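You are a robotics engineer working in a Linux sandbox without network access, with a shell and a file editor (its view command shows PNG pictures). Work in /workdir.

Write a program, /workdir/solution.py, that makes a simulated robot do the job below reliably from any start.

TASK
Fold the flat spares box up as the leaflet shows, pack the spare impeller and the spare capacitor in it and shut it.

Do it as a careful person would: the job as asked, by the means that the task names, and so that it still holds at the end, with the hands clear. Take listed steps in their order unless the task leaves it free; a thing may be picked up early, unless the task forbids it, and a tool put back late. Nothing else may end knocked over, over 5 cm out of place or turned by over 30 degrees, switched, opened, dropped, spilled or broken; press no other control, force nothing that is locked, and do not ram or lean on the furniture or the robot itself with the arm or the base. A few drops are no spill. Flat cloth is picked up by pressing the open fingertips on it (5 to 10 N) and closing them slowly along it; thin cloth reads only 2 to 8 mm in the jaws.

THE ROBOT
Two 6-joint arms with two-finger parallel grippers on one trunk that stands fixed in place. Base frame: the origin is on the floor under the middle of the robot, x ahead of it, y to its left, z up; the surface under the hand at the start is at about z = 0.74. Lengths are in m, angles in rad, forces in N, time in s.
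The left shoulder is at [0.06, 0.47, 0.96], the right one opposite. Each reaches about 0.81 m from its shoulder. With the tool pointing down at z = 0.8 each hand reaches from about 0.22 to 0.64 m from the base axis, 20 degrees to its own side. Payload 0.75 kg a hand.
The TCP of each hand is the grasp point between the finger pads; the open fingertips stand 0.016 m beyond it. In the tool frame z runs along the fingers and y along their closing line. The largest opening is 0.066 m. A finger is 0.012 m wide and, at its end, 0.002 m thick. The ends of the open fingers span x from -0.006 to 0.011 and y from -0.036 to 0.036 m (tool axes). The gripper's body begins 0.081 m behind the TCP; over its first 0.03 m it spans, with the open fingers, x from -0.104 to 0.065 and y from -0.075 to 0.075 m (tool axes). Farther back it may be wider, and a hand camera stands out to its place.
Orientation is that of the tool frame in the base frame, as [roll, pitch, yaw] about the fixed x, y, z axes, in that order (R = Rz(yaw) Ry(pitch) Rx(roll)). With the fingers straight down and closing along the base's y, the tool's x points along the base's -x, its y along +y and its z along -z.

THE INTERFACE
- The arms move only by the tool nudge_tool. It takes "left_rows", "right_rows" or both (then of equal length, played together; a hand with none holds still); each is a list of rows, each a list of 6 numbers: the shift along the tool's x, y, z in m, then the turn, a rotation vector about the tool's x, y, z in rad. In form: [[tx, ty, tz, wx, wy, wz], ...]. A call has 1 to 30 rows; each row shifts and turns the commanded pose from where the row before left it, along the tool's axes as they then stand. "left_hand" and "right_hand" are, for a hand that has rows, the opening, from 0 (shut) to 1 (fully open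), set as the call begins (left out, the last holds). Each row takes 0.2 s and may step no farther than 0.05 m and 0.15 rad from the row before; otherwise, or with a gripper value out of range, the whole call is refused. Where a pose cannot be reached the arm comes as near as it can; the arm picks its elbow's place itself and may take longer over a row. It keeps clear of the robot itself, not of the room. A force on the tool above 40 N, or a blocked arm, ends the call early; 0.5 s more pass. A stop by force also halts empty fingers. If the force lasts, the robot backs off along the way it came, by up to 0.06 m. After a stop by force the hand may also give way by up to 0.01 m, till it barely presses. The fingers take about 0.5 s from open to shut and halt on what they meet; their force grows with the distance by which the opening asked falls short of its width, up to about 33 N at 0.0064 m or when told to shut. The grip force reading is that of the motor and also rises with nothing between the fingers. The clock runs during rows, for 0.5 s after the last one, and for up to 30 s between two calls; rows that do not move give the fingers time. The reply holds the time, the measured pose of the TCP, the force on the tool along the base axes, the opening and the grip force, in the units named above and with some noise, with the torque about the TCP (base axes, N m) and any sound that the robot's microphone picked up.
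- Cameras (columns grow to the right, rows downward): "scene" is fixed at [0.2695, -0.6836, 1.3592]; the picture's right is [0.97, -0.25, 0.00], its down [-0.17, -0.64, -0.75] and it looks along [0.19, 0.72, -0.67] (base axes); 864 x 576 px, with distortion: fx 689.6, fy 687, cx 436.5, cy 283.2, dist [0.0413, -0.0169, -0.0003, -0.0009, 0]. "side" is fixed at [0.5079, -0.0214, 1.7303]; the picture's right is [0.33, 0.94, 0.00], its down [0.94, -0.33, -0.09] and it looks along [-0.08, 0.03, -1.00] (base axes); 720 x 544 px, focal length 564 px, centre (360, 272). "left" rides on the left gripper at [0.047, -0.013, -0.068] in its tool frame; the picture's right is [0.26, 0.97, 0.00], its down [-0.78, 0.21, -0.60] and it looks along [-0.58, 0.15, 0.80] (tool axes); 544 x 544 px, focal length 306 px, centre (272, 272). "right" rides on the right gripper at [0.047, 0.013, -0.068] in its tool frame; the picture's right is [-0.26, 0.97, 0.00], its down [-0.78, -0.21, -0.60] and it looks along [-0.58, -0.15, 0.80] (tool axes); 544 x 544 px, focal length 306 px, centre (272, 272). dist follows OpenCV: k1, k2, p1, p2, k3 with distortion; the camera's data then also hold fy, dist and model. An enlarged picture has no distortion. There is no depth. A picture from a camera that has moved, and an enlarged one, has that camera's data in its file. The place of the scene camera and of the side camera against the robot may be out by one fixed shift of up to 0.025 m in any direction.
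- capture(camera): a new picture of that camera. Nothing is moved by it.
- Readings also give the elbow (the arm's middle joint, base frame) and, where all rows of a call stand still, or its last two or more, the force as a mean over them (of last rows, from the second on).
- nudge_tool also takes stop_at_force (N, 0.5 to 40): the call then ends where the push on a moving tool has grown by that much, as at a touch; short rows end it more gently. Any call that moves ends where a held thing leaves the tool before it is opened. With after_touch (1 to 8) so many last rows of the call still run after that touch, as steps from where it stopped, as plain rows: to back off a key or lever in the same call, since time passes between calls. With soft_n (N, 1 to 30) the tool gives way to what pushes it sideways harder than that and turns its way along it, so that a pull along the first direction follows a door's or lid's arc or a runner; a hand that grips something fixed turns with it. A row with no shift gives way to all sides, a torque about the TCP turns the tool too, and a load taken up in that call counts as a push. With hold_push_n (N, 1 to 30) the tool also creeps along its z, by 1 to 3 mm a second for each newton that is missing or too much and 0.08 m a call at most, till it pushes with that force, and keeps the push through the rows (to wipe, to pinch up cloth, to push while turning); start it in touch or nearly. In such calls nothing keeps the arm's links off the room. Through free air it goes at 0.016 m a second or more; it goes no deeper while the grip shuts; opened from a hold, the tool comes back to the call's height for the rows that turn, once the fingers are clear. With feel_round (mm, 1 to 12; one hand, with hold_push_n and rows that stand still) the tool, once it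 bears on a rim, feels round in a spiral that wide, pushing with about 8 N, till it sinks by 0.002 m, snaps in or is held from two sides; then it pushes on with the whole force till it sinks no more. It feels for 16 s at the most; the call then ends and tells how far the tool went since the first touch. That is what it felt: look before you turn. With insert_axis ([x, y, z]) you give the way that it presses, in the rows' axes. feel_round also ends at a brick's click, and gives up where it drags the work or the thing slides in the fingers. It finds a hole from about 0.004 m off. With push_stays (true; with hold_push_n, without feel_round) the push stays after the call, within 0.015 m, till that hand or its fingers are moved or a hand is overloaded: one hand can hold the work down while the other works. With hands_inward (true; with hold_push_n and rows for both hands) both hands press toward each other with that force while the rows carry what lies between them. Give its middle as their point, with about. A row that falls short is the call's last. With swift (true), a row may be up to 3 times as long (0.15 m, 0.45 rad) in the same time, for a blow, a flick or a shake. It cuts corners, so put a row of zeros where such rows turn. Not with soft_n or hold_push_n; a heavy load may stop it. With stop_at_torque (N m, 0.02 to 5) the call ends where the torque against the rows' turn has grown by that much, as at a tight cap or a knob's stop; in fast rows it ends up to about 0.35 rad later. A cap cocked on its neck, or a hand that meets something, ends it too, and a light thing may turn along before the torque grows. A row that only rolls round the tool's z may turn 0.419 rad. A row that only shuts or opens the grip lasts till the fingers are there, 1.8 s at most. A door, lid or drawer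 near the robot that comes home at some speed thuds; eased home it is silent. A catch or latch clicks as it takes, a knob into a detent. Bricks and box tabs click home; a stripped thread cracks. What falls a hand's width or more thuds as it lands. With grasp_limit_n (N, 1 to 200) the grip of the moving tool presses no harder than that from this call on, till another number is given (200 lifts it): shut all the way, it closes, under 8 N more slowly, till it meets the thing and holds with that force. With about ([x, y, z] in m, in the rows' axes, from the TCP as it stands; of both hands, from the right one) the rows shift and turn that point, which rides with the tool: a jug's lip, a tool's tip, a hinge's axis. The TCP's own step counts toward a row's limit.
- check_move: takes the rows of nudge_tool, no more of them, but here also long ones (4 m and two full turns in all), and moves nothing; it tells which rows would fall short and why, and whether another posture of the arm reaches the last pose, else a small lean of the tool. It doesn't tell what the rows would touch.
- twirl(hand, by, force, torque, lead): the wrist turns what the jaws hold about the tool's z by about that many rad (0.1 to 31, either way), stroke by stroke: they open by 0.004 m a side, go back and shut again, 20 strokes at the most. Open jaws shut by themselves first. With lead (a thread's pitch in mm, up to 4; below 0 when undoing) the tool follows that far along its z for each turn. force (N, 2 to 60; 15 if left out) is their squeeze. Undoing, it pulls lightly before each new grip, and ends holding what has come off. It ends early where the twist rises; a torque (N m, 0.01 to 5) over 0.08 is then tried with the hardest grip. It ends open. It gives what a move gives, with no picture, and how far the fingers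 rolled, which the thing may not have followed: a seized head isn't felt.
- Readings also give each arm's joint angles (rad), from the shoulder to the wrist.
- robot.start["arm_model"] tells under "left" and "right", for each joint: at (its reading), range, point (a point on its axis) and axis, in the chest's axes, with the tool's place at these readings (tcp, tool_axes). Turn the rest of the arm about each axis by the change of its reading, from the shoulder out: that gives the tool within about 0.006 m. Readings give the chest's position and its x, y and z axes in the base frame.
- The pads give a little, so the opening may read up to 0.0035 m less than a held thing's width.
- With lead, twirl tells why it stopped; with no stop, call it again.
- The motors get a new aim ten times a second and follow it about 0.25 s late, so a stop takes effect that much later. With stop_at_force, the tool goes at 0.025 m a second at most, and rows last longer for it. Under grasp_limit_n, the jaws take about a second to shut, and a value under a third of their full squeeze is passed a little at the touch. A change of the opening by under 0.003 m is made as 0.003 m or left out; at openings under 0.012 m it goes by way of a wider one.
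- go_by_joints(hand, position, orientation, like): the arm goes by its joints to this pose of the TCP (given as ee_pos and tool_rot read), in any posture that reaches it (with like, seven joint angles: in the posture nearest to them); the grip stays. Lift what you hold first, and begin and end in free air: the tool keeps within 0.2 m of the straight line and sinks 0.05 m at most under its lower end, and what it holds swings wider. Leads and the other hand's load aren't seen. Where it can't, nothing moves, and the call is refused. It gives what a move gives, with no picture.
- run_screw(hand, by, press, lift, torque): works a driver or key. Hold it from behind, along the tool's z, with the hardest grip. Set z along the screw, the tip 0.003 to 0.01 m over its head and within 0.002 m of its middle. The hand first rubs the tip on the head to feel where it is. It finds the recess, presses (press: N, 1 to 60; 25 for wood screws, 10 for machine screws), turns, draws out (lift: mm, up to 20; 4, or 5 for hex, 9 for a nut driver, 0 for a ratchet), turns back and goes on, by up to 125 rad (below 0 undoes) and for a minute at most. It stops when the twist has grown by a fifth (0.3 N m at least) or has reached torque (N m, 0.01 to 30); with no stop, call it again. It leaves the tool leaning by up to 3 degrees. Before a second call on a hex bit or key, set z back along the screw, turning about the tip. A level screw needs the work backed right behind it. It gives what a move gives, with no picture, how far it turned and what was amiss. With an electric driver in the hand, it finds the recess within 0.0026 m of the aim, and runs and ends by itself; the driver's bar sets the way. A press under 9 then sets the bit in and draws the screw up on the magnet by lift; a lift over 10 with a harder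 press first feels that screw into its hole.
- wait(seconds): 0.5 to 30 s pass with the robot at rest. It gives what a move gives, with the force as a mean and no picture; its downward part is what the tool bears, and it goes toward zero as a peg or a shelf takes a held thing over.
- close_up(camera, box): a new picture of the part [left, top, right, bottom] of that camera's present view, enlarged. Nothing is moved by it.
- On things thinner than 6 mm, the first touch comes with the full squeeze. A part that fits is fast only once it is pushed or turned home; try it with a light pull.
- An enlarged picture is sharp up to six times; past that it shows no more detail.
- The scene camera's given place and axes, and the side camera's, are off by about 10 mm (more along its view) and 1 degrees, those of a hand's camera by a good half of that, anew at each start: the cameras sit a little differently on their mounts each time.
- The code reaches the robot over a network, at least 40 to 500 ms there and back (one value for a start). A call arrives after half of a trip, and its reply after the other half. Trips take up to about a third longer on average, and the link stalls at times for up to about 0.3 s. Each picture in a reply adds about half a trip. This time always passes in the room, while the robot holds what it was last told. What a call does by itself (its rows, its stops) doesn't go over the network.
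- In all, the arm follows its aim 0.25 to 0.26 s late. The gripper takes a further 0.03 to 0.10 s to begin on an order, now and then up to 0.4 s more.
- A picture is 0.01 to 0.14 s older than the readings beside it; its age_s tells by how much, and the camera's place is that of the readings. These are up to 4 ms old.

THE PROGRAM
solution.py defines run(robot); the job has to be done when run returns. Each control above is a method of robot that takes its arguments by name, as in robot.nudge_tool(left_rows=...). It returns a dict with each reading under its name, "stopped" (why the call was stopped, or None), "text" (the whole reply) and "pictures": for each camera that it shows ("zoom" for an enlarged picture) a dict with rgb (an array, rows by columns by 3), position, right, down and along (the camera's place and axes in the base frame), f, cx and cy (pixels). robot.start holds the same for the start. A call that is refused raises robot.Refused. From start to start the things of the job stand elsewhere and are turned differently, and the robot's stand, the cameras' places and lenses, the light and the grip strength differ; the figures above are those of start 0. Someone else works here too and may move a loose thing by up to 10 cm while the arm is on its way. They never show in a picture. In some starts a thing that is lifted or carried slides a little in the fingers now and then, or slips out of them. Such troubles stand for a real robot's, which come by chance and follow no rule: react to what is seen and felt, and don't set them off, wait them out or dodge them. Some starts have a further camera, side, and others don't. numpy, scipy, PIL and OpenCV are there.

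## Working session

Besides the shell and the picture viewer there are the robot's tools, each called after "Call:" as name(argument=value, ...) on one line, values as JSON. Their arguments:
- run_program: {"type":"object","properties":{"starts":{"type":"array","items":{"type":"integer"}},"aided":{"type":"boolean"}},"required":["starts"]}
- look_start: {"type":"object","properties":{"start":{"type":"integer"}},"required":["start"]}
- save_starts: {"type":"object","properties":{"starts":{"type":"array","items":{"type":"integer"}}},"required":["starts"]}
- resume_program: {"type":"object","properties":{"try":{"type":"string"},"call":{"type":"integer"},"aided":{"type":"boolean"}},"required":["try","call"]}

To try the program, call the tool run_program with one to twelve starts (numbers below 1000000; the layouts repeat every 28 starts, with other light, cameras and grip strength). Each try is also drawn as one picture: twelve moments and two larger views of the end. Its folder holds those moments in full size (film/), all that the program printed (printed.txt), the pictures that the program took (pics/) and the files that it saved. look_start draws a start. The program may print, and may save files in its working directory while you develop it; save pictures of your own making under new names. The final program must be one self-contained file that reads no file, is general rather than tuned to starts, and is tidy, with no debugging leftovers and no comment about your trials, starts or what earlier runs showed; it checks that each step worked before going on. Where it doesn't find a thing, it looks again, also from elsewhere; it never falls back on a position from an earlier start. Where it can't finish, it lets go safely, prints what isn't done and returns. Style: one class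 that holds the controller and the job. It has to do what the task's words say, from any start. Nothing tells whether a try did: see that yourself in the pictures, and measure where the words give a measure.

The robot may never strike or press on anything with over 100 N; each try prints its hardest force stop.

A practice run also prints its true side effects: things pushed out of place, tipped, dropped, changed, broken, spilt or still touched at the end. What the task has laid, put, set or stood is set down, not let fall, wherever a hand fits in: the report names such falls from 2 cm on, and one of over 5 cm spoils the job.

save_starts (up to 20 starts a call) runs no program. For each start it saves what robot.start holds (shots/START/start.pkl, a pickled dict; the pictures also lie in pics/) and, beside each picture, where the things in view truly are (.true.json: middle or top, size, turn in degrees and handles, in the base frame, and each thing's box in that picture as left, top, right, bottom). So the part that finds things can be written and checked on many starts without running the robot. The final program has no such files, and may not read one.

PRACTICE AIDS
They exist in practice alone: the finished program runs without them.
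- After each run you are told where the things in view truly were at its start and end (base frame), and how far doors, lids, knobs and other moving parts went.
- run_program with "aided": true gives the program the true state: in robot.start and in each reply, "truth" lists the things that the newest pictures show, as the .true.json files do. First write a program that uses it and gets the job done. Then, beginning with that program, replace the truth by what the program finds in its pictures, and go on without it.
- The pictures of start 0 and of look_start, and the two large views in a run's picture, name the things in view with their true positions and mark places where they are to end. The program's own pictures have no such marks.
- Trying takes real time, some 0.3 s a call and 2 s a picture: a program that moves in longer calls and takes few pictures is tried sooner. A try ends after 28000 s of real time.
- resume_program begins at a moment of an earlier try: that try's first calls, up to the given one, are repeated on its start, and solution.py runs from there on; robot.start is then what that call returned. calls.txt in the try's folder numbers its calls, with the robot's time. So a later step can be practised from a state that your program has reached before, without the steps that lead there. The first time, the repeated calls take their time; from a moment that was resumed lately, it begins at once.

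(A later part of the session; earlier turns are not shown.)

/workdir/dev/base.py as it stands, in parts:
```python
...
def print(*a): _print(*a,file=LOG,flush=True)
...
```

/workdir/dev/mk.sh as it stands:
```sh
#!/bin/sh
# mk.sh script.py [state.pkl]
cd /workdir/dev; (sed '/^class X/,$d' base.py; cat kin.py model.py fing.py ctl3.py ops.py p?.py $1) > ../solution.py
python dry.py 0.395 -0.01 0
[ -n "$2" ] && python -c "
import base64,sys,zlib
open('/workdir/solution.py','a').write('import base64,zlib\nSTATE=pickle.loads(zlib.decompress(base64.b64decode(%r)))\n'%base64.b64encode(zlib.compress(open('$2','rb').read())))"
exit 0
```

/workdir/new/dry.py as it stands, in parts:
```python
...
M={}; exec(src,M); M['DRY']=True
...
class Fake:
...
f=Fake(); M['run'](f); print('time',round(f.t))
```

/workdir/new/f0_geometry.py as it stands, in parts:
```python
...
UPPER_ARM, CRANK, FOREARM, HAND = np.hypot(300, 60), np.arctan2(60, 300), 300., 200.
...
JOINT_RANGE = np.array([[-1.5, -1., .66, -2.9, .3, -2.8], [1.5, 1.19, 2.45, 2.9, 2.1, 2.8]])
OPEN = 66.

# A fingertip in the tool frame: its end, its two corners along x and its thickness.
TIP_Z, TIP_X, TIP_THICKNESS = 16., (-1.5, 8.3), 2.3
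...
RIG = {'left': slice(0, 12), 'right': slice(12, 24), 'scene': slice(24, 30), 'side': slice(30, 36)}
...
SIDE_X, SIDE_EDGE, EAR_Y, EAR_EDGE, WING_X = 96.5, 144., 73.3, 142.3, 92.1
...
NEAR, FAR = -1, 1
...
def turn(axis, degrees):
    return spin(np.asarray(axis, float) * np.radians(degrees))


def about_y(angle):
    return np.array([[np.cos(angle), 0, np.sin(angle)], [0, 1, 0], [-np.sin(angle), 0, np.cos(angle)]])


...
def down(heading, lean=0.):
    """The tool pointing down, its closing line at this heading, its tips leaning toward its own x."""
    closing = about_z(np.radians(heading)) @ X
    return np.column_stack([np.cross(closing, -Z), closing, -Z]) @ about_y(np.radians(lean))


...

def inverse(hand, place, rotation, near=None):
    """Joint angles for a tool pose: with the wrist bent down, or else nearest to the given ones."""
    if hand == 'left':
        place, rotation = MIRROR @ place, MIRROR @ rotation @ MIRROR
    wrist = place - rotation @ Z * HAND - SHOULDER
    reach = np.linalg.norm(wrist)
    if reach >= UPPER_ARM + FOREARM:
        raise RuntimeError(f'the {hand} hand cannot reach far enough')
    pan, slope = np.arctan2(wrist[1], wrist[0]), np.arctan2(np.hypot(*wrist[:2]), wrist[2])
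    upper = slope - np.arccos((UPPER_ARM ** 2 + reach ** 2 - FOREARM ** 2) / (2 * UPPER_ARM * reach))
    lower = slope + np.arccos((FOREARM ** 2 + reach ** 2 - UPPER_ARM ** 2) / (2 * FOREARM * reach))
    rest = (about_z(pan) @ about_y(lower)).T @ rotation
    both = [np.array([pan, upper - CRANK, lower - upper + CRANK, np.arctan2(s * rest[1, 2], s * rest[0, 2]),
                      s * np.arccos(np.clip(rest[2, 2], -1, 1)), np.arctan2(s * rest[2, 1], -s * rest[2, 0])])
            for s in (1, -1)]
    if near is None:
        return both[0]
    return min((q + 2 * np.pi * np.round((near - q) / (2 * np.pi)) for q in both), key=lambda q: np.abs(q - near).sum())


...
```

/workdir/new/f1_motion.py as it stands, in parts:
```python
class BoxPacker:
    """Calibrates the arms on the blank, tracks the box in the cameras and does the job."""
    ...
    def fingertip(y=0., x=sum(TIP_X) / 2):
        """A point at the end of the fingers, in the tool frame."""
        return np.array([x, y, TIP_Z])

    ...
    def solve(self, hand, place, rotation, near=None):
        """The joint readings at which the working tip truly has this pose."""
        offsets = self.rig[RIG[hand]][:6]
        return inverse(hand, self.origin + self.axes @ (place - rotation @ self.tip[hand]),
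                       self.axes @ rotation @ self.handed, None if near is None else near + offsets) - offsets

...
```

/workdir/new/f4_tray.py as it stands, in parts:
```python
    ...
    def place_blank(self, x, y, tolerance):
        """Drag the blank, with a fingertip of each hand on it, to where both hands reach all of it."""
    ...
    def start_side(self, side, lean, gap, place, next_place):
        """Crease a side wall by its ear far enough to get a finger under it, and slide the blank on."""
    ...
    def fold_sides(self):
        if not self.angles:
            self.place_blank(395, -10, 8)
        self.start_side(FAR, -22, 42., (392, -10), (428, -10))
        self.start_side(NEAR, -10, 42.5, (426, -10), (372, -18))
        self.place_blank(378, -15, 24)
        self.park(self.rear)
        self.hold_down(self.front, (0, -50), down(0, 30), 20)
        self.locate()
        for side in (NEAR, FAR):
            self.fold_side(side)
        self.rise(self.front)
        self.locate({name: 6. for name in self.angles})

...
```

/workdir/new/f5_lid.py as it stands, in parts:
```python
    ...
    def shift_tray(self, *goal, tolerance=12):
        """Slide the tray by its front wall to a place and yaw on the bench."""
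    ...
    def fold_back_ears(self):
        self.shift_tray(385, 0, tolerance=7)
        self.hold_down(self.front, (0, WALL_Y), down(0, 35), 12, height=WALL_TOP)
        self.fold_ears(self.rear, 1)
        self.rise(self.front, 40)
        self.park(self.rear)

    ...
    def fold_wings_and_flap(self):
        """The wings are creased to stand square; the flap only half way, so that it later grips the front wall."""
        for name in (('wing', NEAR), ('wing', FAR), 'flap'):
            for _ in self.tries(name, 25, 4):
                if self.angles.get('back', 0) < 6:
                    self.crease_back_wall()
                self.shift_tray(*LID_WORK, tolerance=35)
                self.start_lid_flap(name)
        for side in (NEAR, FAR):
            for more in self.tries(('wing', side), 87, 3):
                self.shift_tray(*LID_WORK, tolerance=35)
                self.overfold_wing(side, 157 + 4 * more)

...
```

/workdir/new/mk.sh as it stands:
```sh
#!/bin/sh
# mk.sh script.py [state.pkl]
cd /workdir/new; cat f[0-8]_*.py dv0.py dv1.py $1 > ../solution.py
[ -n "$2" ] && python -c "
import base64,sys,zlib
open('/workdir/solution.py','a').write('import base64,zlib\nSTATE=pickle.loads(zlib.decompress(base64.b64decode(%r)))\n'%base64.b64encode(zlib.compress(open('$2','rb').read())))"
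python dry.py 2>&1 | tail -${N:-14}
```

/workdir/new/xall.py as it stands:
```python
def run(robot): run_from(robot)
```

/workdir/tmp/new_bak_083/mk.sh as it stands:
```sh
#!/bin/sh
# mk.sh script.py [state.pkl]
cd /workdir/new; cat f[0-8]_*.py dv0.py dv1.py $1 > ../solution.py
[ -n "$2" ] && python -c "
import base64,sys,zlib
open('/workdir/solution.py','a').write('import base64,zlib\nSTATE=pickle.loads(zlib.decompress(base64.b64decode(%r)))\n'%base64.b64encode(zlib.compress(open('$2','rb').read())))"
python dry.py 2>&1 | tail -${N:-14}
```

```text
truly, at the start (base frame, m): flat spares box middle [0.483, -0.005, 0.741], turned -170.0 degrees; spare impeller middle [0.42, -0.425, 0.752], turned -51.0 degrees; flat spares box inside top [0.483, -0.007, 0.743], turned -170.0 degrees; spare capacitor middle [0.519, 0.259, 0.752], turned -82.0 degrees; flat spares box right lid wing middle [0.407, -0.219, 0.741], turned to 0.0 degrees (shut 90.0, open 0.0); flat spares box right front ear middle [0.348, 0.076, 0.741], turned to -0.0 degrees (shut 90.0, open 0.0); flat spares box right back ear middle [0.381, -0.124, 0.741], turned to 0.0 degrees (shut 90.0, open 0.0); flat spares box lid middle [0.515, -0.198, 0.741], turned to 0.0 degrees (shut 90.0, open 0.0); flat spares box wall top middle [0.462, 0.12, 0.741], turned to -0.0 degrees (shut 90.0, open 0.0); flat spares box inner wall middle [0.458, 0.146, 0.741], turned to 0.0 degrees (shut 90.0, open 0.0); flat spares box front wall middle [0.466, 0.094, 0.741], turned to -0.0 degrees (shut 90.0, open 0.0); flat spares box back wall middle [0.5, -0.104, 0.741], turned to -0.0 degrees (shut 90.0, open 0.0); flat spares box right side middle [0.365, -0.025, 0.741], turned to 0.0 degrees (shut 90.0, open 0.0);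 flat spares box lid flap middle [0.53, -0.287, 0.741], turned to 0.0 degrees (shut 90.0, open 0.0); flat spares box left lid wing middle [0.624, -0.183, 0.741], turned to 0.0 degrees (shut 90.0, open 0.0); flat spares box left back ear middle [0.618, -0.084, 0.741], turned to 0.0 degrees (shut 90.0, open 0.0)
truly, at the end (base frame, m): flat spares box middle [0.405, 0.014, 0.741], turned -176.0 degrees; spare impeller middle [0.42, -0.425, 0.752], turned -51.0 degrees; flat spares box inside top [0.405, 0.012, 0.743], turned -176.0 degrees; spare capacitor middle [0.505, 0.436, 0.752], turned -81.0 degrees; flat spares box front wall middle [0.397, 0.114, 0.741], turned to -0.0 degrees (shut 90.0, open 0.0); flat spares box wall top middle [0.395, 0.14, 0.742], turned to 0.5 degrees (shut 90.0, open 0.0); flat spares box inner wall middle [0.394, 0.167, 0.742], turned to -0.0 degrees (shut 90.0, open 0.0); flat spares box left back ear middle [0.532, -0.077, 0.742], turned to 0.0 degrees (shut 90.0, open 0.0); flat spares box right front ear middle [0.278, 0.107, 0.742], turned to 0.1 degrees (shut 90.0, open 0.0); flat spares box left side middle [0.525, 0.023, 0.742], turned to 0.1 degrees (shut 90.0, open 0.0); flat spares box left front ear middle [0.517, 0.125, 0.742], turned to 0.0 degrees (shut 90.0, open 0.0); flat spares box left lid wing middle [0.529, -0.176, 0.742], turned to 0.2 degrees (shut 90.0, open 0.0); flat spares box back wall middle [0.412, -0.086, 0.742], turned to 0.0 degrees (shut 90.0, open 0.0); flat spares box right side middle [0.285, 0.005, 0.742], turned to 0.1 degrees (shut 90.0, open 0.0); flat spares box lid middle [0.42, -0.181, 0.742], turned to -0.0 degrees (shut 90.0, open 0.0); box leaflet middle [0.784, 0.038, 0.873], turned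 -103.0 degrees
truly, parts that move: flat spares box right lid wing turns from 90 (shut) to 0 (open) degrees: 0 at the start, 0 to 0.3 on the way, 0.3 at the end; flat spares box right front ear turns from 90 (shut) to 0 (open) degrees: -0 at the start, -0 to 0.1 on the way, 0.1 at the end; flat spares box right back ear turns from 90 (shut) to 0 (open) degrees: 0 at the start, 0 to 0 on the way, 0 at the end; flat spares box lid turns from 90 (shut) to 0 (open) degrees: 0 at the start, 0 to 0.1 on the way, -0 at the end; flat spares box wall top turns from 90 (shut) to 0 (open) degrees: -0 at the start, -0 to 0.5 on the way, 0.5 at the end; flat spares box inner wall turns from 90 (shut) to 0 (open) degrees: 0 at the start, 0 to 0 on the way, -0 at the end; flat spares box front wall turns from 90 (shut) to 0 (open) degrees: -0 at the start, -0.1 to -0 on the way, -0 at the end; flat spares box back wall turns from 90 (shut) to 0 (open) degrees: -0 at the start, -0.1 to -0 on the way, 0 at the end
Stopped: the right hand cannot reach far enough. Not done: folding the sides, folding the front ears, folding the front wall, folding the back ears, folding the wings and the flap, raising the back wall, packing the spares, shutting the lid.

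start 65: the program ran to its end; ended at 1147 s after 583 calls; force stops 0; side effects: none; picture: runs/089_start65/film.png
truly, at the start (base frame, m): flat spares box middle [0.43, 0.058, 0.741], turned -11.0 degrees; spare impeller middle [0.461, -0.271, 0.752], turned 53.0 degrees; flat spares box inside top [0.431, 0.059, 0.743], turned -11.0 degrees; spare capacitor middle [0.647, 0.339, 0.752], turned 23.0 degrees; flat spares box inner wall middle [0.4, -0.093, 0.741], turned to 0.0 degrees (shut 90.0, open 0.0); flat spares box wall top middle [0.405, -0.067, 0.741], turned to -0.0 degrees (shut 90.0, open 0.0); flat spares box left front ear middle [0.293, -0.019, 0.741], turned to -0.0 degrees (shut 90.0, open 0.0); flat spares box front wall middle [0.411, -0.041, 0.741], turned to -0.0 degrees (shut 90.0, open 0.0); flat spares box right front ear middle [0.528, -0.066, 0.741], turned to -0.0 degrees (shut 90.0, open 0.0); flat spares box left side middle [0.313, 0.081, 0.741], turned to 0.0 degrees (shut 90.0, open 0.0); flat spares box right side middle [0.548, 0.034, 0.741], turned to 0.0 degrees (shut 90.0, open 0.0); flat spares box left back ear middle [0.333, 0.179, 0.741], turned to 0.0 degrees (shut 90.0, open 0.0); flat spares box back wall middle [0.45, 0.156, 0.741], turned to -0.0 degrees (shut 90.0, open 0.0)
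truly, at the end (base frame, m): flat spares box middle [0.395, -0.084, 0.741], turned 0.0 degrees; spare impeller middle [0.421, -0.084, 0.755], turned 50.0 degrees; flat spares box inside top [0.395, -0.082, 0.743], turned 0.0 degrees; spare capacitor middle [0.338, -0.085, 0.755], turned 179.0 degrees; flat spares box wall top middle [0.394, -0.157, 0.789], turned to 87.0 degrees (shut 90.0, open 0.0); flat spares box left front ear middle [0.327, -0.157, 0.765], turned to 89.6 degrees (shut 90.0, open 0.0); flat spares box front wall middle [0.394, -0.161, 0.765], turned to 89.4 degrees (shut 90.0, open 0.0); flat spares box inner wall middle [0.394, -0.154, 0.766], turned to 92.1 degrees (shut 90.0, open 0.0); flat spares box lid flap middle [0.395, -0.149, 0.765], turned to 85.4 degrees (shut 90.0, open 0.0); flat spares box right front ear middle [0.462, -0.158, 0.765], turned to 89.6 degrees (shut 90.0, open 0.0); flat spares box lid middle [0.395, -0.077, 0.786], turned to 94.3 degrees (shut 90.0, open 0.0); flat spares box left side middle [0.298, -0.083, 0.765], turned to 89.8 degrees (shut 90.0, open 0.0); flat spares box left lid wing middle [0.305, -0.079, 0.768], turned to 96.8 degrees (shut 90.0, open 0.0); flat spares box right lid wing middle [0.484, -0.08, 0.769], turned to 100.1 degrees (shut 90.0, open 0.0); flat spares box right side middle [0.492, -0.084, 0.765], turned to 89.5 degrees (shut 90.0, open 0.0); flat spares box left back ear middle [0.325, -0.01, 0.765], turned to 89.4 degrees (shut 90.0, open 0.0)
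truly, parts that move: flat spares box inner wall turns from 90 (shut) to 0 (open) degrees: 0 at the start, 0 to 109.4 on the way, 92.1 at the end; flat spares box wall top turns from 90 (shut) to 0 (open) degrees: -0 at the start, -0 to 98.7 on the way, 87 at the end; flat spares box left front ear turns from 90 (shut) to 0 (open) degrees: -0 at the start, -56.8 to 159.2 on the way, 89.6 at the end; flat spares box front wall turns from 90 (shut) to 0 (open) degrees: -0 at the start, -0 to 91 on the way, 89.4 at the end; flat spares box right front ear turns from 90 (shut) to 0 (open) degrees: -0 at the start, -68.3 to 157.6 on the way, 89.6 at the end; flat spares box left side turns from 90 (shut) to 0 (open) degrees: 0 at the start, -1.1 to 154 on the way, 89.8 at the end; flat spares box right side turns from 90 (shut) to 0 (open) degrees: 0 at the start, -0.3 to 157.6 on the way, 89.5 at the end; flat spares box left back ear turns from 90 (shut) to 0 (open) degrees: 0 at the start, -56.8 to 158.8 on the way, 89.4 at the end
The box is folded, packed and shut.
```

```bash
cd /workdir; grep -v "^place_blank:1[1246] [lr]" runs/089_start62/log.txt | cut -c1-190 | head -150
```

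```text
tour:4 l 129,-162,236 e0,-1,0 F5,-4,-2 g66.1/0 |  @483,-5,741 -170 0 rel 4,6
tour:4 r 212,312,212 e-1,0,-2 F-7,-4,1 g66.1/0 | 
tour:6 l 92,19,119 e-2,-1,-1 F10,-11,2 g66.1/0 | 
tour:6 l 139,-24,83 e1,0,-2 F2,-16,2 g66.1/0 | 
tour:6 l 87,-191,148 e-1,-2,-1 F-9,7,-4 g66.1/0 | 
tour:6 l 90,-205,117 e1,0,-2 F-4,10,-3 g66.1/0 | 
tour:6 l 138,-194,145 e1,-1,-1 F-6,6,-1 g66.1/0 | 
tour:6 l 63,-45,82 e0,-1,-3 F10,-10,1 g66.1/0 | 
tour:6 l 39,-123,114 e0,-2,-3 F-7,9,-3 g66.1/0 | 
tour:6 l 92,-37,86 e1,-1,-1 F3,-14,2 g66.1/0 | 
tour:9 l 103,-359,214 e0,0,0 F-7,5,2 g66.1/0 | 
tour:4 r 175,118,236 e1,2,0 F9,7,-3 g66.1/0 | 
tour:4 l 103,-359,214 e0,0,0 F-6,5,1 g66.1/0 | 
tour:6 r 83,-43,118 e-1,1,-2 F12,8,1 g66.1/0 | 
tour:6 r 140,-18,85 e0,-1,0 F2,4,2 g66.1/0 | 
tour:6 r 141,156,147 e-2,1,-2 F-11,-4,-3 g66.1/0 | 
tour:6 r 151,170,116 e2,0,-3 F-7,-9,-3 g66.1/0 | 
tour:6 r 192,145,145 e0,1,-1 F-8,-4,-3 g66.1/0 | 
tour:6 r 74,27,86 e0,2,1 F13,8,2 g66.1/0 | 
tour:6 r 75,107,115 e-1,1,-2 F-10,-6,-3 g66.1/0 | 
tour:6 r 100,10,86 e2,1,-2 F8,13,1 g66.1/0 | 
tour:9 r 211,312,214 e-1,0,0 F-8,-3,2 g66.1/0 | 
tour:10 l 104,-360,216 e1,-1,2 F-2,2,-2 g66.1/0 | 
tour:10 r 211,312,214 e-1,0,0 F-8,-3,1 g66.1/0 | 
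calib True 132/133 188/189 79/81 114/117 169/169 86/88 225/225 79/85 102/103 80/81 80/81 149/157 125/126 161/161 198/198 73/75 58/98 84/85 267/278 295/301 482,-10,740 |  @483,-5,741 -170 0 r
DONE find_blank 105 cpu 9
MARK find_blank 48
  spot 51 imp None imp@420,-425,752/-51/0 cap@519,259,752/-82/0
  spot 55 imp None imp@420,-425,752/-51/0 cap@519,259,752/-82/0
  spot 57 imp ('414,-426', 58) imp@420,-425,752/-51/0 cap@519,259,752/-82/0
  spot 59 imp ('415,-429', -45) imp@420,-425,752/-51/0 cap@519,259,752/-82/0
  spot 62 cap ('522,255', 8) imp@420,-425,752/-51/0 cap@519,259,752/-82/0
  spot 64 cap ('522,254', 9) imp@420,-425,752/-51/0 cap@519,259,752/-82/0
pick:5 l 81,-256,77 e1,-1,2 F-11,-8,0 g44.0/0 |  @483,-5,741 -170 0 rel 2,-5
pick:6 l 81,-256,36 e1,-1,0 F2,1,4 g44.0/0 | 
pick:7 l 80,-257,4 e-1,-2,-2 F-1,0,4 g44.0/0 | 
pick:9 l 80,-257,4 e0,-2,-2 F0,2,6 g23.0/24 | 
pick:10 l 78,-259,16 e-2,-4,-5 F-1,-1,-6 g23.0/25 | 
convey:7 l 95,-430,19 e0,0,-1 F11,3,-4 g23.0/25 | 
set_down:3 l 95,-432,15 e0,-2,-1 F2,2,3 g23.0/25 | 
set_down:4 l 94,-433,4 e-2,-3,-2 F-1,0,3 g23.0/25 | 
let_go:2 l 94,-433,3 e-2,-3,-3 F-8,-2,3 g40.0/0 | 
let_go:3 l 97,-432,90 e1,-2,0 F0,0,-6 g40.0/0 | 
DONE make_room 184 cpu 2
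MARK make_room 75
  see approach:4 80 ok 127/136 147/147 256/278 228/235 moved 0,0 err -1,-5 1.1  | 
  see place_blank:19 88 ok 52/62 67/67 246/256 222/236 moved 11,-1 err -2,-4 0.1  |  @408,13,742 -175 0 rel 2,-3
  see approach:4 93 ok 130/132 145/145 237/249 223/235 moved 0,0 err -2,-4 0.1  |  @408,13,742 -175 0 rel 2,-4
  see place_blank:19 101 ok 54/65 72/79 241/260 211/235 moved 6,0 err -1,-4 0.5  |  @402,14,742 -176 0 rel 1,-4
  see approach:4 106 ok 128/133 143/143 231/249 211/234 moved 0,0 err -1,-4 0.5  | 
  see place_blank:19 114 ok 53/64 75/82 233/250 211/234 moved 5,1 err -1,-3 0.7  |  @401,14,742 -176 0 rel 1,-3
  see approach:4 119 ok 53/67 76/78 228/242 158/175 moved 0,0 err -1,-3 0.7  | 
grip_ear_ed:9 r 148,102,17 e-1,2,-3 F-20,10,4 g42.0/0 | 
grip_ear_ed:10 r 158,97,23 e10,-3,23 F-10,6,8 g42.0/0 | 
grip_ear_ed:12 r 137,101,21 e0,1,-2 F22,-11,-5 g42.0/0 | 
grip_ear_ed:14 r 128,104,6 e-7,4,-17 F16,-9,-5 g42.0/0 | 
grip_ear_ed:17 r 131,106,7 e-5,6,-16 F-15,7,3 g0.0/19 | 
rise:4 r 136,102,92 e0,2,-1 F-1,0,-6 g52.1/0 | 
  see grip_ear_ed:22 129 ok 54/69 85/86 232/244 194/215 moved -1,-1 err -2,-4 0.8  |  @401,14,742 -176 0 rel 2,-4
  see approach:4 134 ok 53/69 76/78 228/243 154/176 moved 0,0 err -1,-4 0.7  |  @401,14,742 -176 0 rel 1,-4
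grip_ear_ed:9 r 144,105,16 e-4,5,-4 F-15,7,2 g42.0/0 | 
grip_ear_ed:10 r 157,98,20 e9,-2,20 F-24,12,8 g42.0/0 | 
grip_ear_ed:12 r 137,101,18 e0,1,-2 F20,-11,-5 g42.0/0 | 
grip_ear_ed:14 r 128,103,3 e-8,3,-17 F16,-8,-5 g42.0/0 | 
grip_ear_ed:17 r 130,106,5 e-6,6,-15 F-14,8,3 g0.0/19 | 
rise:4 r 137,101,89 e1,1,-1 F-1,1,-5 g52.1/0 | 
  see grip_ear_ed:22 144 ok 55/72 89/90 229/244 188/215 moved 0,0 err -1,-4 0.8  |  @401,14,742 -176 0 rel 2,-4
  see approach:4 149 ok 57/72 75/78 229/245 154/177 moved 0,1 err -1,-4 0.7  |  @401,14,742 -176 0 rel 1,-4
grip_ear_ed:9 r 147,102,21 e-1,2,1 F4,-2,3 g42.0/0 | 
grip_ear_ed:10 r 156,98,16 e8,-2,16 F-5,3,6 g42.0/0 | 
grip_ear_ed:12 r 138,101,12 e1,1,-3 F21,-11,-4 g42.0/0 | 
grip_ear_ed:14 r 131,103,3 e-5,3,-13 F15,-9,-3 g42.0/0 | 
grip_ear_ed:17 r 133,103,2 e-4,3,-13 F-15,8,4 g0.0/19 |  @401,14,741 -176 0 rel 1,-4
rise:4 r 136,101,85 e-1,1,0 F-2,0,-5 g51.5/0 |  @402,14,742 -176 0 rel 2,-3
  see grip_ear_ed:22 159 ok 59/74 83/85 233/250 189/214 moved 0,0 err -2,-4 0.8  |  @402,14,742 -176 0 rel 2,-4
  see approach:4 164 ok 59/75 78/79 229/249 155/178 moved 0,0 err -2,-4 0.7  | 
grip_ear_ed:9 r 147,101,21 e-1,1,1 F-15,9,5 g41.4/0 | 
grip_ear_ed:10 r 157,98,25 e9,-2,25 F-26,14,10 g41.4/0 | 
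grip_ear_ed:12 r 137,102,23 e0,2,-2 F20,-10,-5 g41.4/0 | 
grip_ear_ed:14 r 127,104,7 e-8,4,-17 F16,-9,-5 g41.4/0 | 
grip_ear_ed:17 r 131,105,11 e-5,5,-14 F-14,7,3 g0.0/20 | 
rise:4 r 137,102,95 e0,2,0 F-1,0,-5 g52.4/0 | 
  see grip_ear_ed:22 174 ok 58/74 82/83 232/247 188/213 moved 0,0 err -2,-4 0.8  | 
  see approach:4 179 ok 60/75 80/81 229/247 156/179 moved 0,0 err -2,-4 0.7  | 
grip_ear_ed:9 r 146,102,17 e-2,2,-3 F-20,11,5 g42.3/0 | 
grip_ear_ed:10 r 156,97,18 e8,-3,18 F-7,4,7 g42.3/0 | 
grip_ear_ed:12 r 137,101,16 e0,1,-2 F21,-11,-5 g42.3/0 | 
grip_ear_ed:14 r 128,103,3 e-7,3,-15 F14,-8,-4 g42.3/0 | 
grip_ear_ed:17 r 131,105,3 e-5,5,-15 F-14,8,2 g0.0/18 | 
rise:4 r 137,101,86 e0,1,-2 F-1,0,-6 g51.8/0 | 
  see grip_ear_ed:22 189 ok 59/77 85/86 233/250 196/218 moved 0,0 err -2,-4 0.8  | 
  see approach:4 194 ok 60/76 76/79 228/247 158/180 moved 0,0 err -2,-4 0.7  | 
grip_ear_ed:9 r 148,100,19 e0,0,-1 F4,-2,3 g41.7/0 | 
STOP stopped in row 6 (right hand): the force on the tool passed its limit at 40 N (the readings are from after the stop); the commanded pose is now the me
grip_ear_ed:10 r 157,95,33 e-1,1,1 F-24,13,5 g41.7/0 | 
grip_ear_ed:12 r 137,100,32 e0,0,-1 F21,-11,-3 g41.7/0 | 
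grip_ear_ed:14 r 128,103,17 e-7,3,-16 F16,-8,-5 g41.7/0 | 
grip_ear_ed:17 r 131,104,19 e-5,4,-14 F-15,8,2 g0.0/20 | 
rise:4 r 137,101,101 e0,1,-2 F-2,2,-5 g51.8/0 | 
  see grip_ear_ed:22 206 ok 57/72 80/80 228/246 193/213 moved 0,0 err -2,-4 0.8  | 
  see approach:4 211 ok 56/71 79/82 230/248 161/182 moved 1,1 err -2,-4 0.7  | 
grip_ear_ed:9 r 150,99,23 e1,-1,3 F0,2,5 g42.6/0 | 
STOP stopped in row 7 (right hand): the force on the tool passed its limit at 40 N (the readings are from after the stop); the commanded pose is now the me
grip_ear_ed:10 r 157,96,32 e0,1,-1 F-2,3,3 g42.6/0 | 
grip_ear_ed:12 r 138,100,29 e1,0,-2 F21,-11,-5 g42.6/0 | 
grip_ear_ed:14 r 129,104,15 e-7,4,-16 F16,-9,-6 g42.6/0 | 
grip_ear_ed:17 r 132,106,17 e-5,6,-15 F-15,8,3 g0.0/16 | 
rise:4 r 137,104,102 e0,4,0 F2,-2,-6 g51.8/0 | 
  see grip_ear_ed:22 223 ok 53/68 83/83 231/242 193/213 moved -1,-1 err -2,-4 0.8  | 
  see approach:4 228 ok 53/67 79/80 226/247 160/181 moved 0,0 err -2,-4 0.7  | 
grip_ear_ed:9 r 149,103,19 e1,3,-1 F3,-3,4 g40.6/0 | 
STOP stopped in row 7 (right hand): the force on the tool passed its limit at 40 N (the readings are from after the stop); the commanded pose is now the me
grip_ear_ed:10 r 154,100,23 e-2,2,-5 F-19,11,3 g40.6/0 | 
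grip_ear_ed:12 r 137,99,19 e0,-1,-3 F21,-11,-5 g40.6/0 | 
grip_ear_ed:14 r 129,104,5 e-7,4,-17 F15,-9,-4 g40.6/0 | 
grip_ear_ed:17 r 132,105,7 e-4,5,-16 F-13,6,2 g0.0/16 | 
rise:4 r 138,102,92 e1,2,-1 F-1,0,-5 g52.1/0 | 
  see grip_ear_ed:22 240 ok 48/61 83/84 231/246 194/214 moved 0,0 err -2,-4 0.8  | 
  see approach:4 245 ok 48/61 77/78 230/245 155/177 moved 0,1 err -2,-4 0.7  | 
grip_ear_ed:9 r 148,103,20 e0,3,0 F5,-2,2 g42.0/0 | 
grip_ear_ed:10 r 158,98,23 e10,-2,23 F-8,4,9 g42.0/0 | 
grip_ear_ed:12 r 137,101,21 e0,1,-2 F21,-12,-4 g42.0/0 | 
grip_ear_ed:14 r 128,105,6 e-7,5,-17 F15,-8,-5 g42.0/0 | 
grip_ear_ed:17 r 130,105,7 e-6,5,-16 F-9,6,3 g0.0/19 | 
rise:4 r 134,102,90 e-2,2,-3 F-1,1,-5 g51.8/0 | 
  see grip_ear_ed:22 255 ok 47/63 84/85 235/250 192/214 moved 0,-1 err -2,-4 0.8  | 
  see approach:4 260 ok 47/60 77/79 229/245 156/179 moved 0,0 err -2,-4 0.7  | 
grip_ear_ed:9 r 145,102,13 e-3,2,-7 F-20,10,2 g41.7/0 | 
grip_ear_ed:10 r 154,97,18 e6,-3,18 F-15,7,7 g41.7/0 | 
grip_ear_ed:12 r 137,100,15 e0,0,-2 F21,-11,-4 g41.7/0 | 
grip_ear_ed:14 r 128,103,3 e-7,3,-14 F14,-8,-3 g41.7/0 | 
grip_ear_ed:17 r 129,104,2 e-8,4,-15 F-14,8,3 g0.0/20 | 
rise:4 r 137,102,88 e1,2,0 F-1,1,-5 g51.8/0 |  @405,14,741 -176 0 rel 5,-4
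  see grip_ear_ed:22 270 ok 51/59 85/87 237/244 204/217 moved 3,-1 err -2,-5 0.4  |  @405,14,741 -176 0 rel 2,-5
  see approach:4 275 ok 52/60 76/76 239/245 167/179 moved 1,2 err -1,-3 0.2  |  @405,14,741 -176 0 rel 1,-3
STOP stopped in row 3 (right hand): the force on the tool passed its limit at 40 N (the readings are from after the stop); the commanded pose is now the me
   TEXT ['right hand out of reach, approached as far as the arm can: row 3 (row 3: joint 2 at its end (1 is at the shoulder); short by 0.01 m and 0.017 rad)']
grip_ear_ed:9 r 153,100,79 e-3,2,-10 F-16,8,1 g42.6/0 | 
STOP stopped in row 13 (right hand): the force on the tool passed its limit at 40 N (the readings are from after the stop); the commanded pose is now the m
grip_ear_ed:10 r 156,97,71 e-1,1,-2 F2,-1,4 g42.6/0 | 
STOP stopped in row 6 (right hand): the force on the tool passed its limit at 40 N (the readings are from after the stop); the commanded pose is now the me
grip_ear_ed:12 r 158,95,100 e-1,1,-10 F4,-3,2 g42.6/0 | 
GIVE UP RuntimeError('the right hand cannot reach far enough')
let_go:2 l -6,-108,58 e-1,-1,-3 F2,0,-2 g40.0/0 | 
let_go:3 l -5,-107,87 e0,0,-3 F-1,-1,-6 g40.0/0 | 
let_go:2 r 156,96,105 e0,1,8 F-12,7,0 g56.6/0 | 
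GIVE UP RuntimeError('the right hand cannot reach far enough')
let_go:2 l -5,-108,87 e0,-1,-2 F5,4,-1 g54.0/0 | 
let_go:3 l -3,-107,115 e2,0,1 F0,-1,-6 g54.0/0 | 
let_go:2 r 161,94,132 e4,-2,26 F-20,10,1 g65.8/0 | 
```

```bash
cd /workdir; grep -B8 -A8 "force on the tool passed" runs/089_start45/log.txt | cut -c1-190
```

```text
fold_ear:21 l -110,-108,33 e0,-1,-2 F0,-1,3 g2.0/25 | ear-=-22 side-=90 @403,1,742 177 0 rel 0,7
fold_ear:22 l -83,-40,33 e1,-1,-2 F8,13,-6 g1.9/26 | ear-=160 @403,2,742 177 0 rel 0,6
fold_ear:25 l -60,-73,34 e1,-1,-1 F6,6,-5 g1.9/26 | ear-=92
fold_ear:27 l -59,-73,91 e2,-1,1 F-2,-1,-5 g25.9/0 | 
  see fold_ear:29 221 ok 108/110 96/117 246/258 221/289 moved 0,2 err 0,8 -1.0 ear-=91(91) |  @403,2,742 177 0 rel 0,8
fold_ear:19 l 108,-108,85 e-2,-1,0 F-16,-11,1 g47.9/0 | 
fold_ear:20 l 109,-108,32 e0,-1,-3 F1,1,3 g47.9/0 | 
fold_ear:21 l 110,-108,31 e0,-2,-4 F-4,-3,2 g2.0/26 | side+=91 ear+=-20
STOP stopped in row 24 (left hand): the force on the tool passed its limit at 40 N (the readings are from after the stop); the commanded pose is now the me
fold_ear:22 l 79,-34,55 e-3,-2,-4 F-20,-18,0 g2.6/26 | lid=8 side+=88 ear+=156 @398,3,760 178 8 rel -5,7
GIVE UP RuntimeError('the left hand cannot reach far enough')
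let_go:2 l 78,-35,51 e-1,-1,-4 F-5,-4,-3 g40.3/0 | lid=0 side+=86 ear+=87 @398,5,741 178 0 rel -5,5
let_go:3 l 79,-33,98 e0,1,8 F-16,-14,2 g40.3/0 | 
let_go:2 r -2,173,2 e0,0,0 F-3,2,0 g65.6/0 |  @398,5,742 178 0 rel -5,5
let_go:3 r 0,173,92 e2,1,2 F-2,1,-5 g65.6/0 |  @398,4,742 178 0 rel -5,6
  see persist:6 239 ok 39/39 75/75 235/281 292/321 moved -4,2 err 1,7 -1.3 side+=87(86) side-=86(90) ear-=91(91) rear-=-30(-30) ear+=-49(87) rear+=-41(-40) |  @398,4,742 178 0 rel -1,7
  see approach:4 244 ok 40/40 103/170 248/290 221/286 moved 0,0 err 1,8 -1.2 ear+=-49(87) |  @398,4,742 178 0 rel 0,8
```

```bash
cd /workdir/new; cat dry.py; N=400 ./mk.sh xall.py | grep "limit\|reach" | cut -c1-150 | head -70; grep "@" ../runs/089_start45/log.txt | sed -n 20,75p | grep -o "^ *[a-z_ ]*:[0-9]*\|@[0-9]*,[-0-9]*,[0-9]* [-0-9]*" | paste - - | awk '{$1=$1};1' | uniq -f1 | head -50
```

```text
import sys,os,pickle
os.chdir('/workdir/tmp'); src=open('/workdir/solution.py').read().replace("LOG=open('log.txt','w')","LOG=sys.stdout")
M={}; exec(src,M); M['DRY']=True
import numpy as np
from scipy.spatial.transform import Rotation as Rot
class Fake:
    Refused=KeyboardInterrupt
    def __init__(s):
        s.p={'left':(np.array([.34,.14,1.01]),M['down'](90)),'right':(np.array([.32,-.15,1.04]),M['down'](90))}; s.t=0
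        if M['STATE']: s.p={h:(p/1000,R) for h,(p,R) in M['STATE']['command'].items()}
        s.start=s.rep()
    def rep(s):
        r={'stopped':None,'text':'heard: click' if s.t%7<1 else '','clock':s.t,'pictures':{}}
        for h,(p,R) in s.p.items():
            try: q=M['inverse'](h,p*1000,R)
            except RuntimeError: q=np.zeros(6); print('command out of reach',h)
            r.update({h+'_ee_pos':p,h+'_tool_rot':Rot.from_matrix(R).as_euler('xyz'),h+'_force':np.array([0,0,22.]),h+'_finger_gap':.066,h+'_finger_force':0,h+'_joint angles':np.insert(q,2,0)})
        return r
    def go_by_joints(s,hand,position,orientation,like=None): s.p[hand]=(np.array(position),Rot.from_euler('xyz',orientation).as_matrix()); s.t+=1; return s.rep()
    def capture(s,camera): return {**s.rep(),'pictures':{camera:0}}
    def wait(s,seconds): s.t+=seconds; return s.rep()
    def nudge_tool(s,**kw):
        for h in s.p:
            p,R=s.p[h]
            for w in kw.get(h+'_rows',[]): p=p+R@w[:3]; R=R@M['spin'](w[3:]); n=len(kw[h+'_rows'])
            s.p[h]=(p,R)
        s.t+=0.2*n+0.7; return s.rep()
def find_blank(s):
    for h in M['HANDS']: s.restart(h)
    for h,o in (M['HANDS'],M['HANDS'][::-1]):
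        s.swing_joints({h:s.posture(*M['SURVEY']),o:s.posture(*M['ASIDE'])})
        for p in M['CALIBRATION']+(M['ASIDE'],): s.swing_joints({h:s.posture(*p)})
    a=[float(v) for v in sys.argv[1:4]] or (387,-17,-14); s.origin=np.array([a[0],a[1],740.]); s.axes=M['turn'](M['Z'],a[2])
    if s.axes[1,1]<0: s.axes=s.axes@np.diag([-1.,1,1]); s.front,s.rear,s.handed='left','right',M['MIRROR']
M['Dev'].find_blank=find_blank; M['Dev'].place=lambda s,h:s.aim(h)[0]
f=Fake(); M['run'](f); print('time',round(f.t))
   !! fold_ear:22 l.reach=13
start_side:15 @401,4,742 176
see start_side:17 @401,4,742 176
grip_ear_ed:12 @398,4,741 176
grip_ear_ed:14 @396,5,742 175
grip_ear_ed:17 @395,4,742 176
start_side:10 @398,5,742 175
carry:3 @424,2,742 179
start_side:15 @424,2,741 179
see start_side:17 @424,2,741 179
grip_ear_ed:12 @425,3,741 179
grip_ear_ed:14 @427,2,742 179
start_side:10 @427,4,743 -180
carry:3 @397,4,742 177
start_side:15 @400,3,741 176
see start_side:17 @400,3,741 176
hold_down:5 @401,2,741 176
press:6 @401,1,741 176
see fold_sides:8 @401,1,741 176
overfold:15 @404,1,741 177
see fold_side:7 @404,1,741 177
overfold:13 @404,1,741 177
overfold:22 @404,0,741 177
see fold_side:7 @404,0,741 177
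rise:4 @403,1,742 177
see fold_sides:12 @403,1,742 177
see approach:4 @403,1,742 177
hold_down:5 @404,1,742 177
fold_ear:21 @403,1,742 177
fold_ear:22 @403,2,742 177
see fold_ear:29 @403,2,742 177
fold_ear:22 @398,3,760 178
let_go:2 @398,5,741 178
let_go:2 @398,5,742 178
let_go:3 @398,4,742 178
see persist:6 @398,4,742 178
see approach:4 @398,4,742 178
hold_down:5 @399,5,741 178
press:6 @399,5,742 178
fold_ear:19 @399,6,742 178
see fold_ear:29 @399,6,742 178
see approach:4 @399,6,742 178
raise_front:8 @396,6,742 179
raise_front:9 @405,5,778 179
raise_front:16 @401,6,750 177
raise_front:17 @401,5,747 177
hold_down:5 @402,6,741 177
raise_front:25 @403,7,741 177
see raise_front:27 @403,7,741 177
roll_inner_:9 @403,7,741 177
roll_inner_:16 @403,8,741 177
```

```bash
cd /workdir/new; cat > ../dev/lim.py <<'E'
import sys,pickle,os,numpy as np
os.chdir('/workdir/tmp')
src=''.join(open('/workdir/new/'+f).read() for f in sorted(os.listdir('/workdir/new')) if f[0]=='f' and f.endswith('.py')); M={}; exec(src,M); globals().update(M)
class R: start={'pictures':{}}
def load(p):
    s=BoxPacker(R); s.__dict__.update(pickle.load(open(p,'rb'))); return s
def setbox(s,x,y,yaw):
    s.origin=np.array([x,y,740.]); s.axes=turn(Z,yaw)
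    if s.axes[1,1]<0: s.axes=s.axes@np.diag([-1.,1,1])
if __name__=='__main__':
  for run,box in (('089_start62',(399,10,-176)),('087_start34',(399,12,-177)),('087_start34',(393,12,-177)),('087_start36',(397,-9,1))):
    s=load(f'/workdir/runs/{run}/state_make_room.pkl'); setbox(s,*box); h=s.rear
    s.tip[h]=s.fingertip(21,TIP_X[1])
    for z in (20,0):
        q=s.solve(h,np.array([EAR_EDGE+6,100,z]),turn(Y,8)@down(0,-22)); o=s.rig[RIG[h]][:6]
        print(run,z,'read',q.round(3),'true',(q+o).round(3))
  s=load('/workdir/runs/089_start45/state_fold_sides.pkl'); setbox(s,403,10,178); h=s.front; s.tip[h]=s.fingertip()
  for a in (100,130,160):
    t=turn(Z,-a); q=s.solve(h,np.array([SIDE_X,-EAR_Y,35])+t@Y*-36,t@down(0)); print(a,q.round(3),(q+s.rig[RIG[h]][:6]).round(3))
E
python ../dev/lim.py; python - <<'E'
import pickle
d=pickle.load(open('/workdir/shots/0/start.pkl','rb')) if __import__('os').path.exists('/workdir/shots/0/start.pkl') else None
if d: print([ (j['at'],j['range']) for j in d['arm_model']['right']['joints']] if 'joints' in d['arm_model']['right'] else d['arm_model']['right'].keys())
E
```

```text
089_start62 20 read [ 0.553  1.205  0.518  0.464  1.335 -1.127] true [ 0.561  1.207  0.519  0.411  1.365 -1.127]
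089_start62 0 read [ 0.553  1.241  0.514  0.467  1.307 -1.14 ] true [ 0.561  1.242  0.515  0.414  1.337 -1.14 ]
087_start34 20 read [ 0.554  1.178  0.573  0.465  1.303 -1.126] true [ 0.562  1.18   0.574  0.413  1.333 -1.122]
087_start34 0 read [ 0.554  1.213  0.569  0.468  1.274 -1.139] true [ 0.562  1.215  0.571  0.416  1.303 -1.135]
087_start34 20 read [ 0.559  1.138  0.654  0.469  1.264 -1.138] true [ 0.567  1.14   0.655  0.417  1.293 -1.133]
087_start34 0 read [ 0.559  1.173  0.651  0.473  1.234 -1.152] true [ 0.567  1.175  0.652  0.421  1.263 -1.147]
087_start36 20 read [ 0.552  1.057  0.825  0.424  1.183 -1.212] true [ 0.554  1.053  0.829  0.427  1.191 -1.119]
087_start36 0 read [ 0.552  1.093  0.823  0.429  1.152 -1.227] true [ 0.554  1.089  0.827  0.433  1.16  -1.134]
100 [ 0.768  0.951  0.934  0.067  1.224 -2.219] [ 0.776  0.955  0.932  0.     1.255 -2.226]
130 [ 0.782  1.052  0.735  0.067  1.323 -1.682] [ 0.79   1.056  0.732  0.     1.354 -1.689]
160 [ 0.777  1.252  0.334  0.067  1.524 -1.163] [ 0.785  1.256  0.331  0.     1.554 -1.17 ]
dict_keys(['at', 'range', 'point', 'axis', 'slides', 'tcp', 'tool_axes'])
```

```bash
cd /workdir/new; cat > ../dev/margin.py <<'E'
# margins (mm of box shift, worst direction) to joint limits for each move of the dry run
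import sys,os,numpy as np
sys.argv=sys.argv[:1]; sys.path.insert(0,'/workdir/new')
src=open('/workdir/new/dry.py').read().replace("f=Fake(); M['run'](f); print('time',round(f.t))","")
exec(src); G=M
rec=[]
def clear(s,qs,tag):
    for h,v in qs.items():
        for q in v[::max(1,len(v)//12)]+v[-1:]: rec.append((tag,h,q,s.origin.copy(),s.axes.copy(),cur[0]))
G['Dev'].clear=clear; cur=['']
def log(*a):
    if a[0]=='DONE': cur[0]=a[1]
G['log']=log
G['run'](Fake())
QLO,QHI=G['QLO'],G['QHI']
def ok(h,p,R,q):
    try: r=G['inverse'](h,p,R,q)
    except RuntimeError: return 'reach'
    bad=np.flatnonzero((r<QLO+.01)|(r>QHI-.01)); return f'q{bad[0]}' if len(bad) else ''
out={}
for tag,h,q,o,A,c in rec:
    if not c or tag.startswith(('look_d','stand_a','pick','convey','set_d','let_go','snap')): continue
    p,R=G['forward'](h,q)
    for d in range(0,60,3):
        res=[(ok(h,p+d*np.array([np.cos(a),np.sin(a),0]),R,q),a) for a in np.arange(0,6.28,.7854/2)]
        res=[r for r in res if r[0]]
        if res:
            key=(c,tag,h[0],tuple(o[:2].round().astype(int)))
            if key not in out or d<out[key][0]: out[key]=(d,res[len(res)//2][0],round(np.degrees(res[len(res)//2][1])),(A.T@(p+R@[0,0,16]-o)).round().astype(int))
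            break
for k,v in out.items():
    if v[0]<int(os.environ.get('LIM',45)): print('after',k[0][:16].ljust(16),k[1].ljust(15),k[2],[int(i) for i in k[3]],*v)
E
python ../dev/margin.py
```

```text
The box is folded, packed and shut.
after make_room        approach:3      l [395, -10] 24 q1 338 [128  92  76]
after make_room        grip_ear_ed:9   l [395, -10] 21 q1 338 [128  92  26]
after make_room        grip_ear_ed:10  l [395, -10] 18 q1 338 [128  92  14]
after make_room        grip_ear_ed:12  l [395, -10] 18 q1 338 [127  92   6]
after make_room        grip_ear_ed:14  l [395, -10] 27 q1 338 [116  92   6]
after make_room        start_side:10   l [428, -10] 24 q1 315 [-104   92   24]
after make_room        carry:3         l [428, -10] 30 q1 338 [-111   91   24]
after make_room        overfold:13     l [372, -18] 39 q1 338 [117  47  88]
after make_room        overfold:14     l [372, -18] 33 q1 315 [117  47   9]
after make_room        overfold:15     l [372, -18] 36 q1 315 [112  47   9]
after fold_sides       fold_ear:22     r [372, -18] 33 q1 45 [ 85 -43  35]
after fold_sides       fold_ear:25     r [372, -18] 36 q1 45 [ 81 -44  35]
after fold_front_wall  fold_ear:19     l [385, 0] 36 reach 338 [108 104  85]
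after fold_front_wall  fold_ear:20     l [385, 0] 36 q1 338 [108 104  68]
after fold_front_wall  fold_ear:21     l [385, 0] 36 q1 338 [108 104  35]
after fold_front_wall  fold_ear:22     l [385, 0] 9 q1 315 [85 43 35]
after fold_front_wall  fold_ear:25     l [385, 0] 15 q1 315 [81 44 35]
after fold_back_ears   hold_lid:4      r [388, -116] 42 q1 45 [ 25 203  44]
after fold_back_ears   hold_lid:5      r [388, -116] 33 q1 45 [ 25 206  16]
after fold_back_ears   release_lid:2   r [388, -116] 33 q1 68 [ 25 207  11]
after fold_back_ears   release_lid:3   r [388, -116] 42 q1 68 [ 25 207  56]
```

```bash
cd /workdir/new; N=400 ./mk.sh xall.py | grep '!!' | cut -c1-130 > ../tmp/warn_before.txt; python - <<'E'
def sub(p,old,new,n=1):
    s=open(p).read(); assert s.count(old)==n,(p,old,s.count(old)); open(p,'w').write(s.replace(old,new))
sub('f0_geometry.py','''OPEN = 66.
''','''# How far the shoulder may tip the arm forward before it nears its end stop.
SHOULDER_LIMIT = 1.2
OPEN = 66.
''')
sub('f0_geometry.py','''def inverse(hand, place, rotation, near=None):
    """Joint angles for a tool pose: with the wrist bent down, or else nearest to the given ones."""
''','''def farthest_wrist(height):
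    """How far out from the shoulder the wrist gets at this height above it."""
    out, _, up = about_y(SHOULDER_LIMIT + CRANK) @ Z * UPPER_ARM
    if height < 2 * up:
        return out + np.sqrt(max(FOREARM ** 2 - (height - up) ** 2, 0)) - .01
    return np.sqrt(max((UPPER_ARM + FOREARM - .01) ** 2 - height ** 2, 0))


def inverse(hand, place, rotation, near=None):
    """Joint angles for a tool pose: with the wrist bent down, or else nearest to the given ones.

    A pose a little beyond the arm's reach is drawn in toward the shoulder.
    """
''')
sub('f0_geometry.py','''    reach = np.linalg.norm(wrist)
    if reach >= UPPER_ARM + FOREARM:
        raise RuntimeError(f'the {hand} hand cannot reach far enough')
    pan, slope = np.arctan2(wrist[1], wrist[0]), np.arctan2(np.hypot(*wrist[:2]), wrist[2])
''','''    out = min(np.hypot(*wrist[:2]), farthest_wrist(wrist[2]))
    if out == 0 or out < np.hypot(*wrist[:2]) - 30:
        raise RuntimeError(f'the {hand} hand cannot reach far enough')
    pan, slope, reach = np.arctan2(wrist[1], wrist[0]), np.arctan2(out, wrist[2]), np.hypot(out, wrist[2])
''')
sub('f4_tray.py','''            self.place_blank(395, -10, 8)
        self.start_side(FAR, -22, 42., (392, -10), (428, -10))
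        self.start_side(NEAR, -10, 42.5, (426, -10), (372, -18))
        self.place_blank(378, -15, 24)
''','''            self.place_blank(382, 0, 10)
        self.start_side(FAR, -22, 42., (380, 0), (430, 0))
        self.start_side(NEAR, -10, 42.5, (426, 0), (368, -20))
        self.place_blank(374, -18, 15)
''')
sub('f5_lid.py','self.shift_tray(385, 0, tolerance=7)','self.shift_tray(378, 14, tolerance=8)')
sub('f5_lid.py','tolerance=35','tolerance=25',3)
E
N=400 ./mk.sh xall.py | grep '!!' | cut -c1-130 > ../tmp/warn_after.txt; diff ../tmp/warn_before.txt ../tmp/warn_after.txt; LIM=48 python ../dev/margin.py; cat ../tmp/warn_after.txt | grep -v "lid\|flap" | head -30
```

```text
1c1
<    !! fold_ear:22 l.reach=13
---
>    !! overfold:14 l.rail-plate=11
The box is folded, packed and shut.
   !! overfold:14 l.rail-plate=11
   !! overfold:14 l.cam-('wing', 1)=7
   !! carry:3 r.cam-('wing', -1)=-0
```

```bash
cd /workdir/new; sed -i 's/(426, 0), (368, -20))/(426, 0), (372, -20))/; s/self.place_blank(374, -18, 15)/self.place_blank(376, -18, 14)/' f4_tray.py; sed -i 's/bad=np.flatnonzero((r<QLO+.01)|(r>QHI-.01))/bad=np.flatnonzero((r<QLO+.01)|(r>QHI-.01)|(np.arange(6)==1)*(np.linalg.norm(G["forward"](h,r)[0]-p)>.1))/' ../dev/margin.py; N=400 ./mk.sh xall.py | grep '!!' | cut -c1-130; LIM=48 python ../dev/margin.py; grep -h "carry:3 [lr] -\?1[34]" ../runs/08[79]*/log.txt | grep -o "@3[0-9]*,[-0-9]*,[0-9]* [-0-9]*"
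```

```text
   !! overfold:15 l.rail-flap=8
   !! overfold:14 l.cam-('wing', 1)=7
   !! overfold:15 l.cam-('wing', 1)=8 l.rail-flap=8
   !! carry:3 r.cam-('wing', -1)=-0
   !! straddle_fl:19 l.brk-flap=-1 l.brk-lid=-1 l.motor-flap=0 l.motor-lid=5
   !! tuck_lid_in:11 l.rail-flap=-1 l.motor-flap=-1 l.motor-lid=-0 l.cam-flap=-0
The box is folded, packed and shut.
after make_room        approach:3      l [382, 0] 42 q1 338 [128  92  76]
after make_room        grip_ear_ed:9   l [382, 0] 36 q1 338 [128  92  26]
after make_room        grip_ear_ed:10  l [382, 0] 33 q1 338 [128  92  11]
after make_room        grip_ear_ed:12  l [382, 0] 33 q1 338 [127  92   6]
after make_room        grip_ear_ed:14  l [382, 0] 42 q1 338 [116  92   6]
after make_room        start_side:10   l [430, 0] 27 q1 338 [-104   92   24]
after make_room        carry:3         l [430, 0] 33 q1 338 [-111   89   24]
after make_room        overfold:13     l [372, -20] 36 q1 315 [117  47  88]
after make_room        overfold:14     l [372, -20] 30 q1 315 [117  47   9]
after make_room        overfold:15     l [372, -20] 36 q1 338 [112  47   9]
after fold_sides       fold_ear:22     r [372, -20] 33 q1 45 [ 85 -43  35]
after fold_sides       fold_ear:25     r [372, -20] 36 q1 45 [ 81 -44  35]
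after fold_front_wall  fold_ear:22     l [378, 14] 24 q1 315 [85 43 35]
after fold_front_wall  fold_ear:25     l [378, 14] 30 q1 315 [81 44 35]
after fold_back_ears   approach:3      r [388, -116] 45 q1 68 [ 25 207  93]
after fold_back_ears   hold_lid:4      r [388, -116] 42 q1 68 [ 25 203  44]
after fold_back_ears   hold_lid:5      r [388, -116] 30 q1 45 [ 25 206  12]
after fold_back_ears   release_lid:2   r [388, -116] 30 q1 45 [ 25 207  11]
after fold_back_ears   release_lid:3   r [388, -116] 42 q1 68 [ 25 207  56]
@384,-16,744 2
@379,-17,743 0
@374,-19,744 0
@391,-77,742 -1
@378,-19,743 -1
@383,21,743 -179
@374,-20,743 -1
@385,-15,743 1
@379,-11,742 0
@381,-19,744 -1
@377,-16,744 0
@375,-16,743 0
@397,4,742 177
@378,16,743 -179
@386,-18,743 0
@376,-16,743 1
@379,-22,743 0
@377,-15,743 0
```

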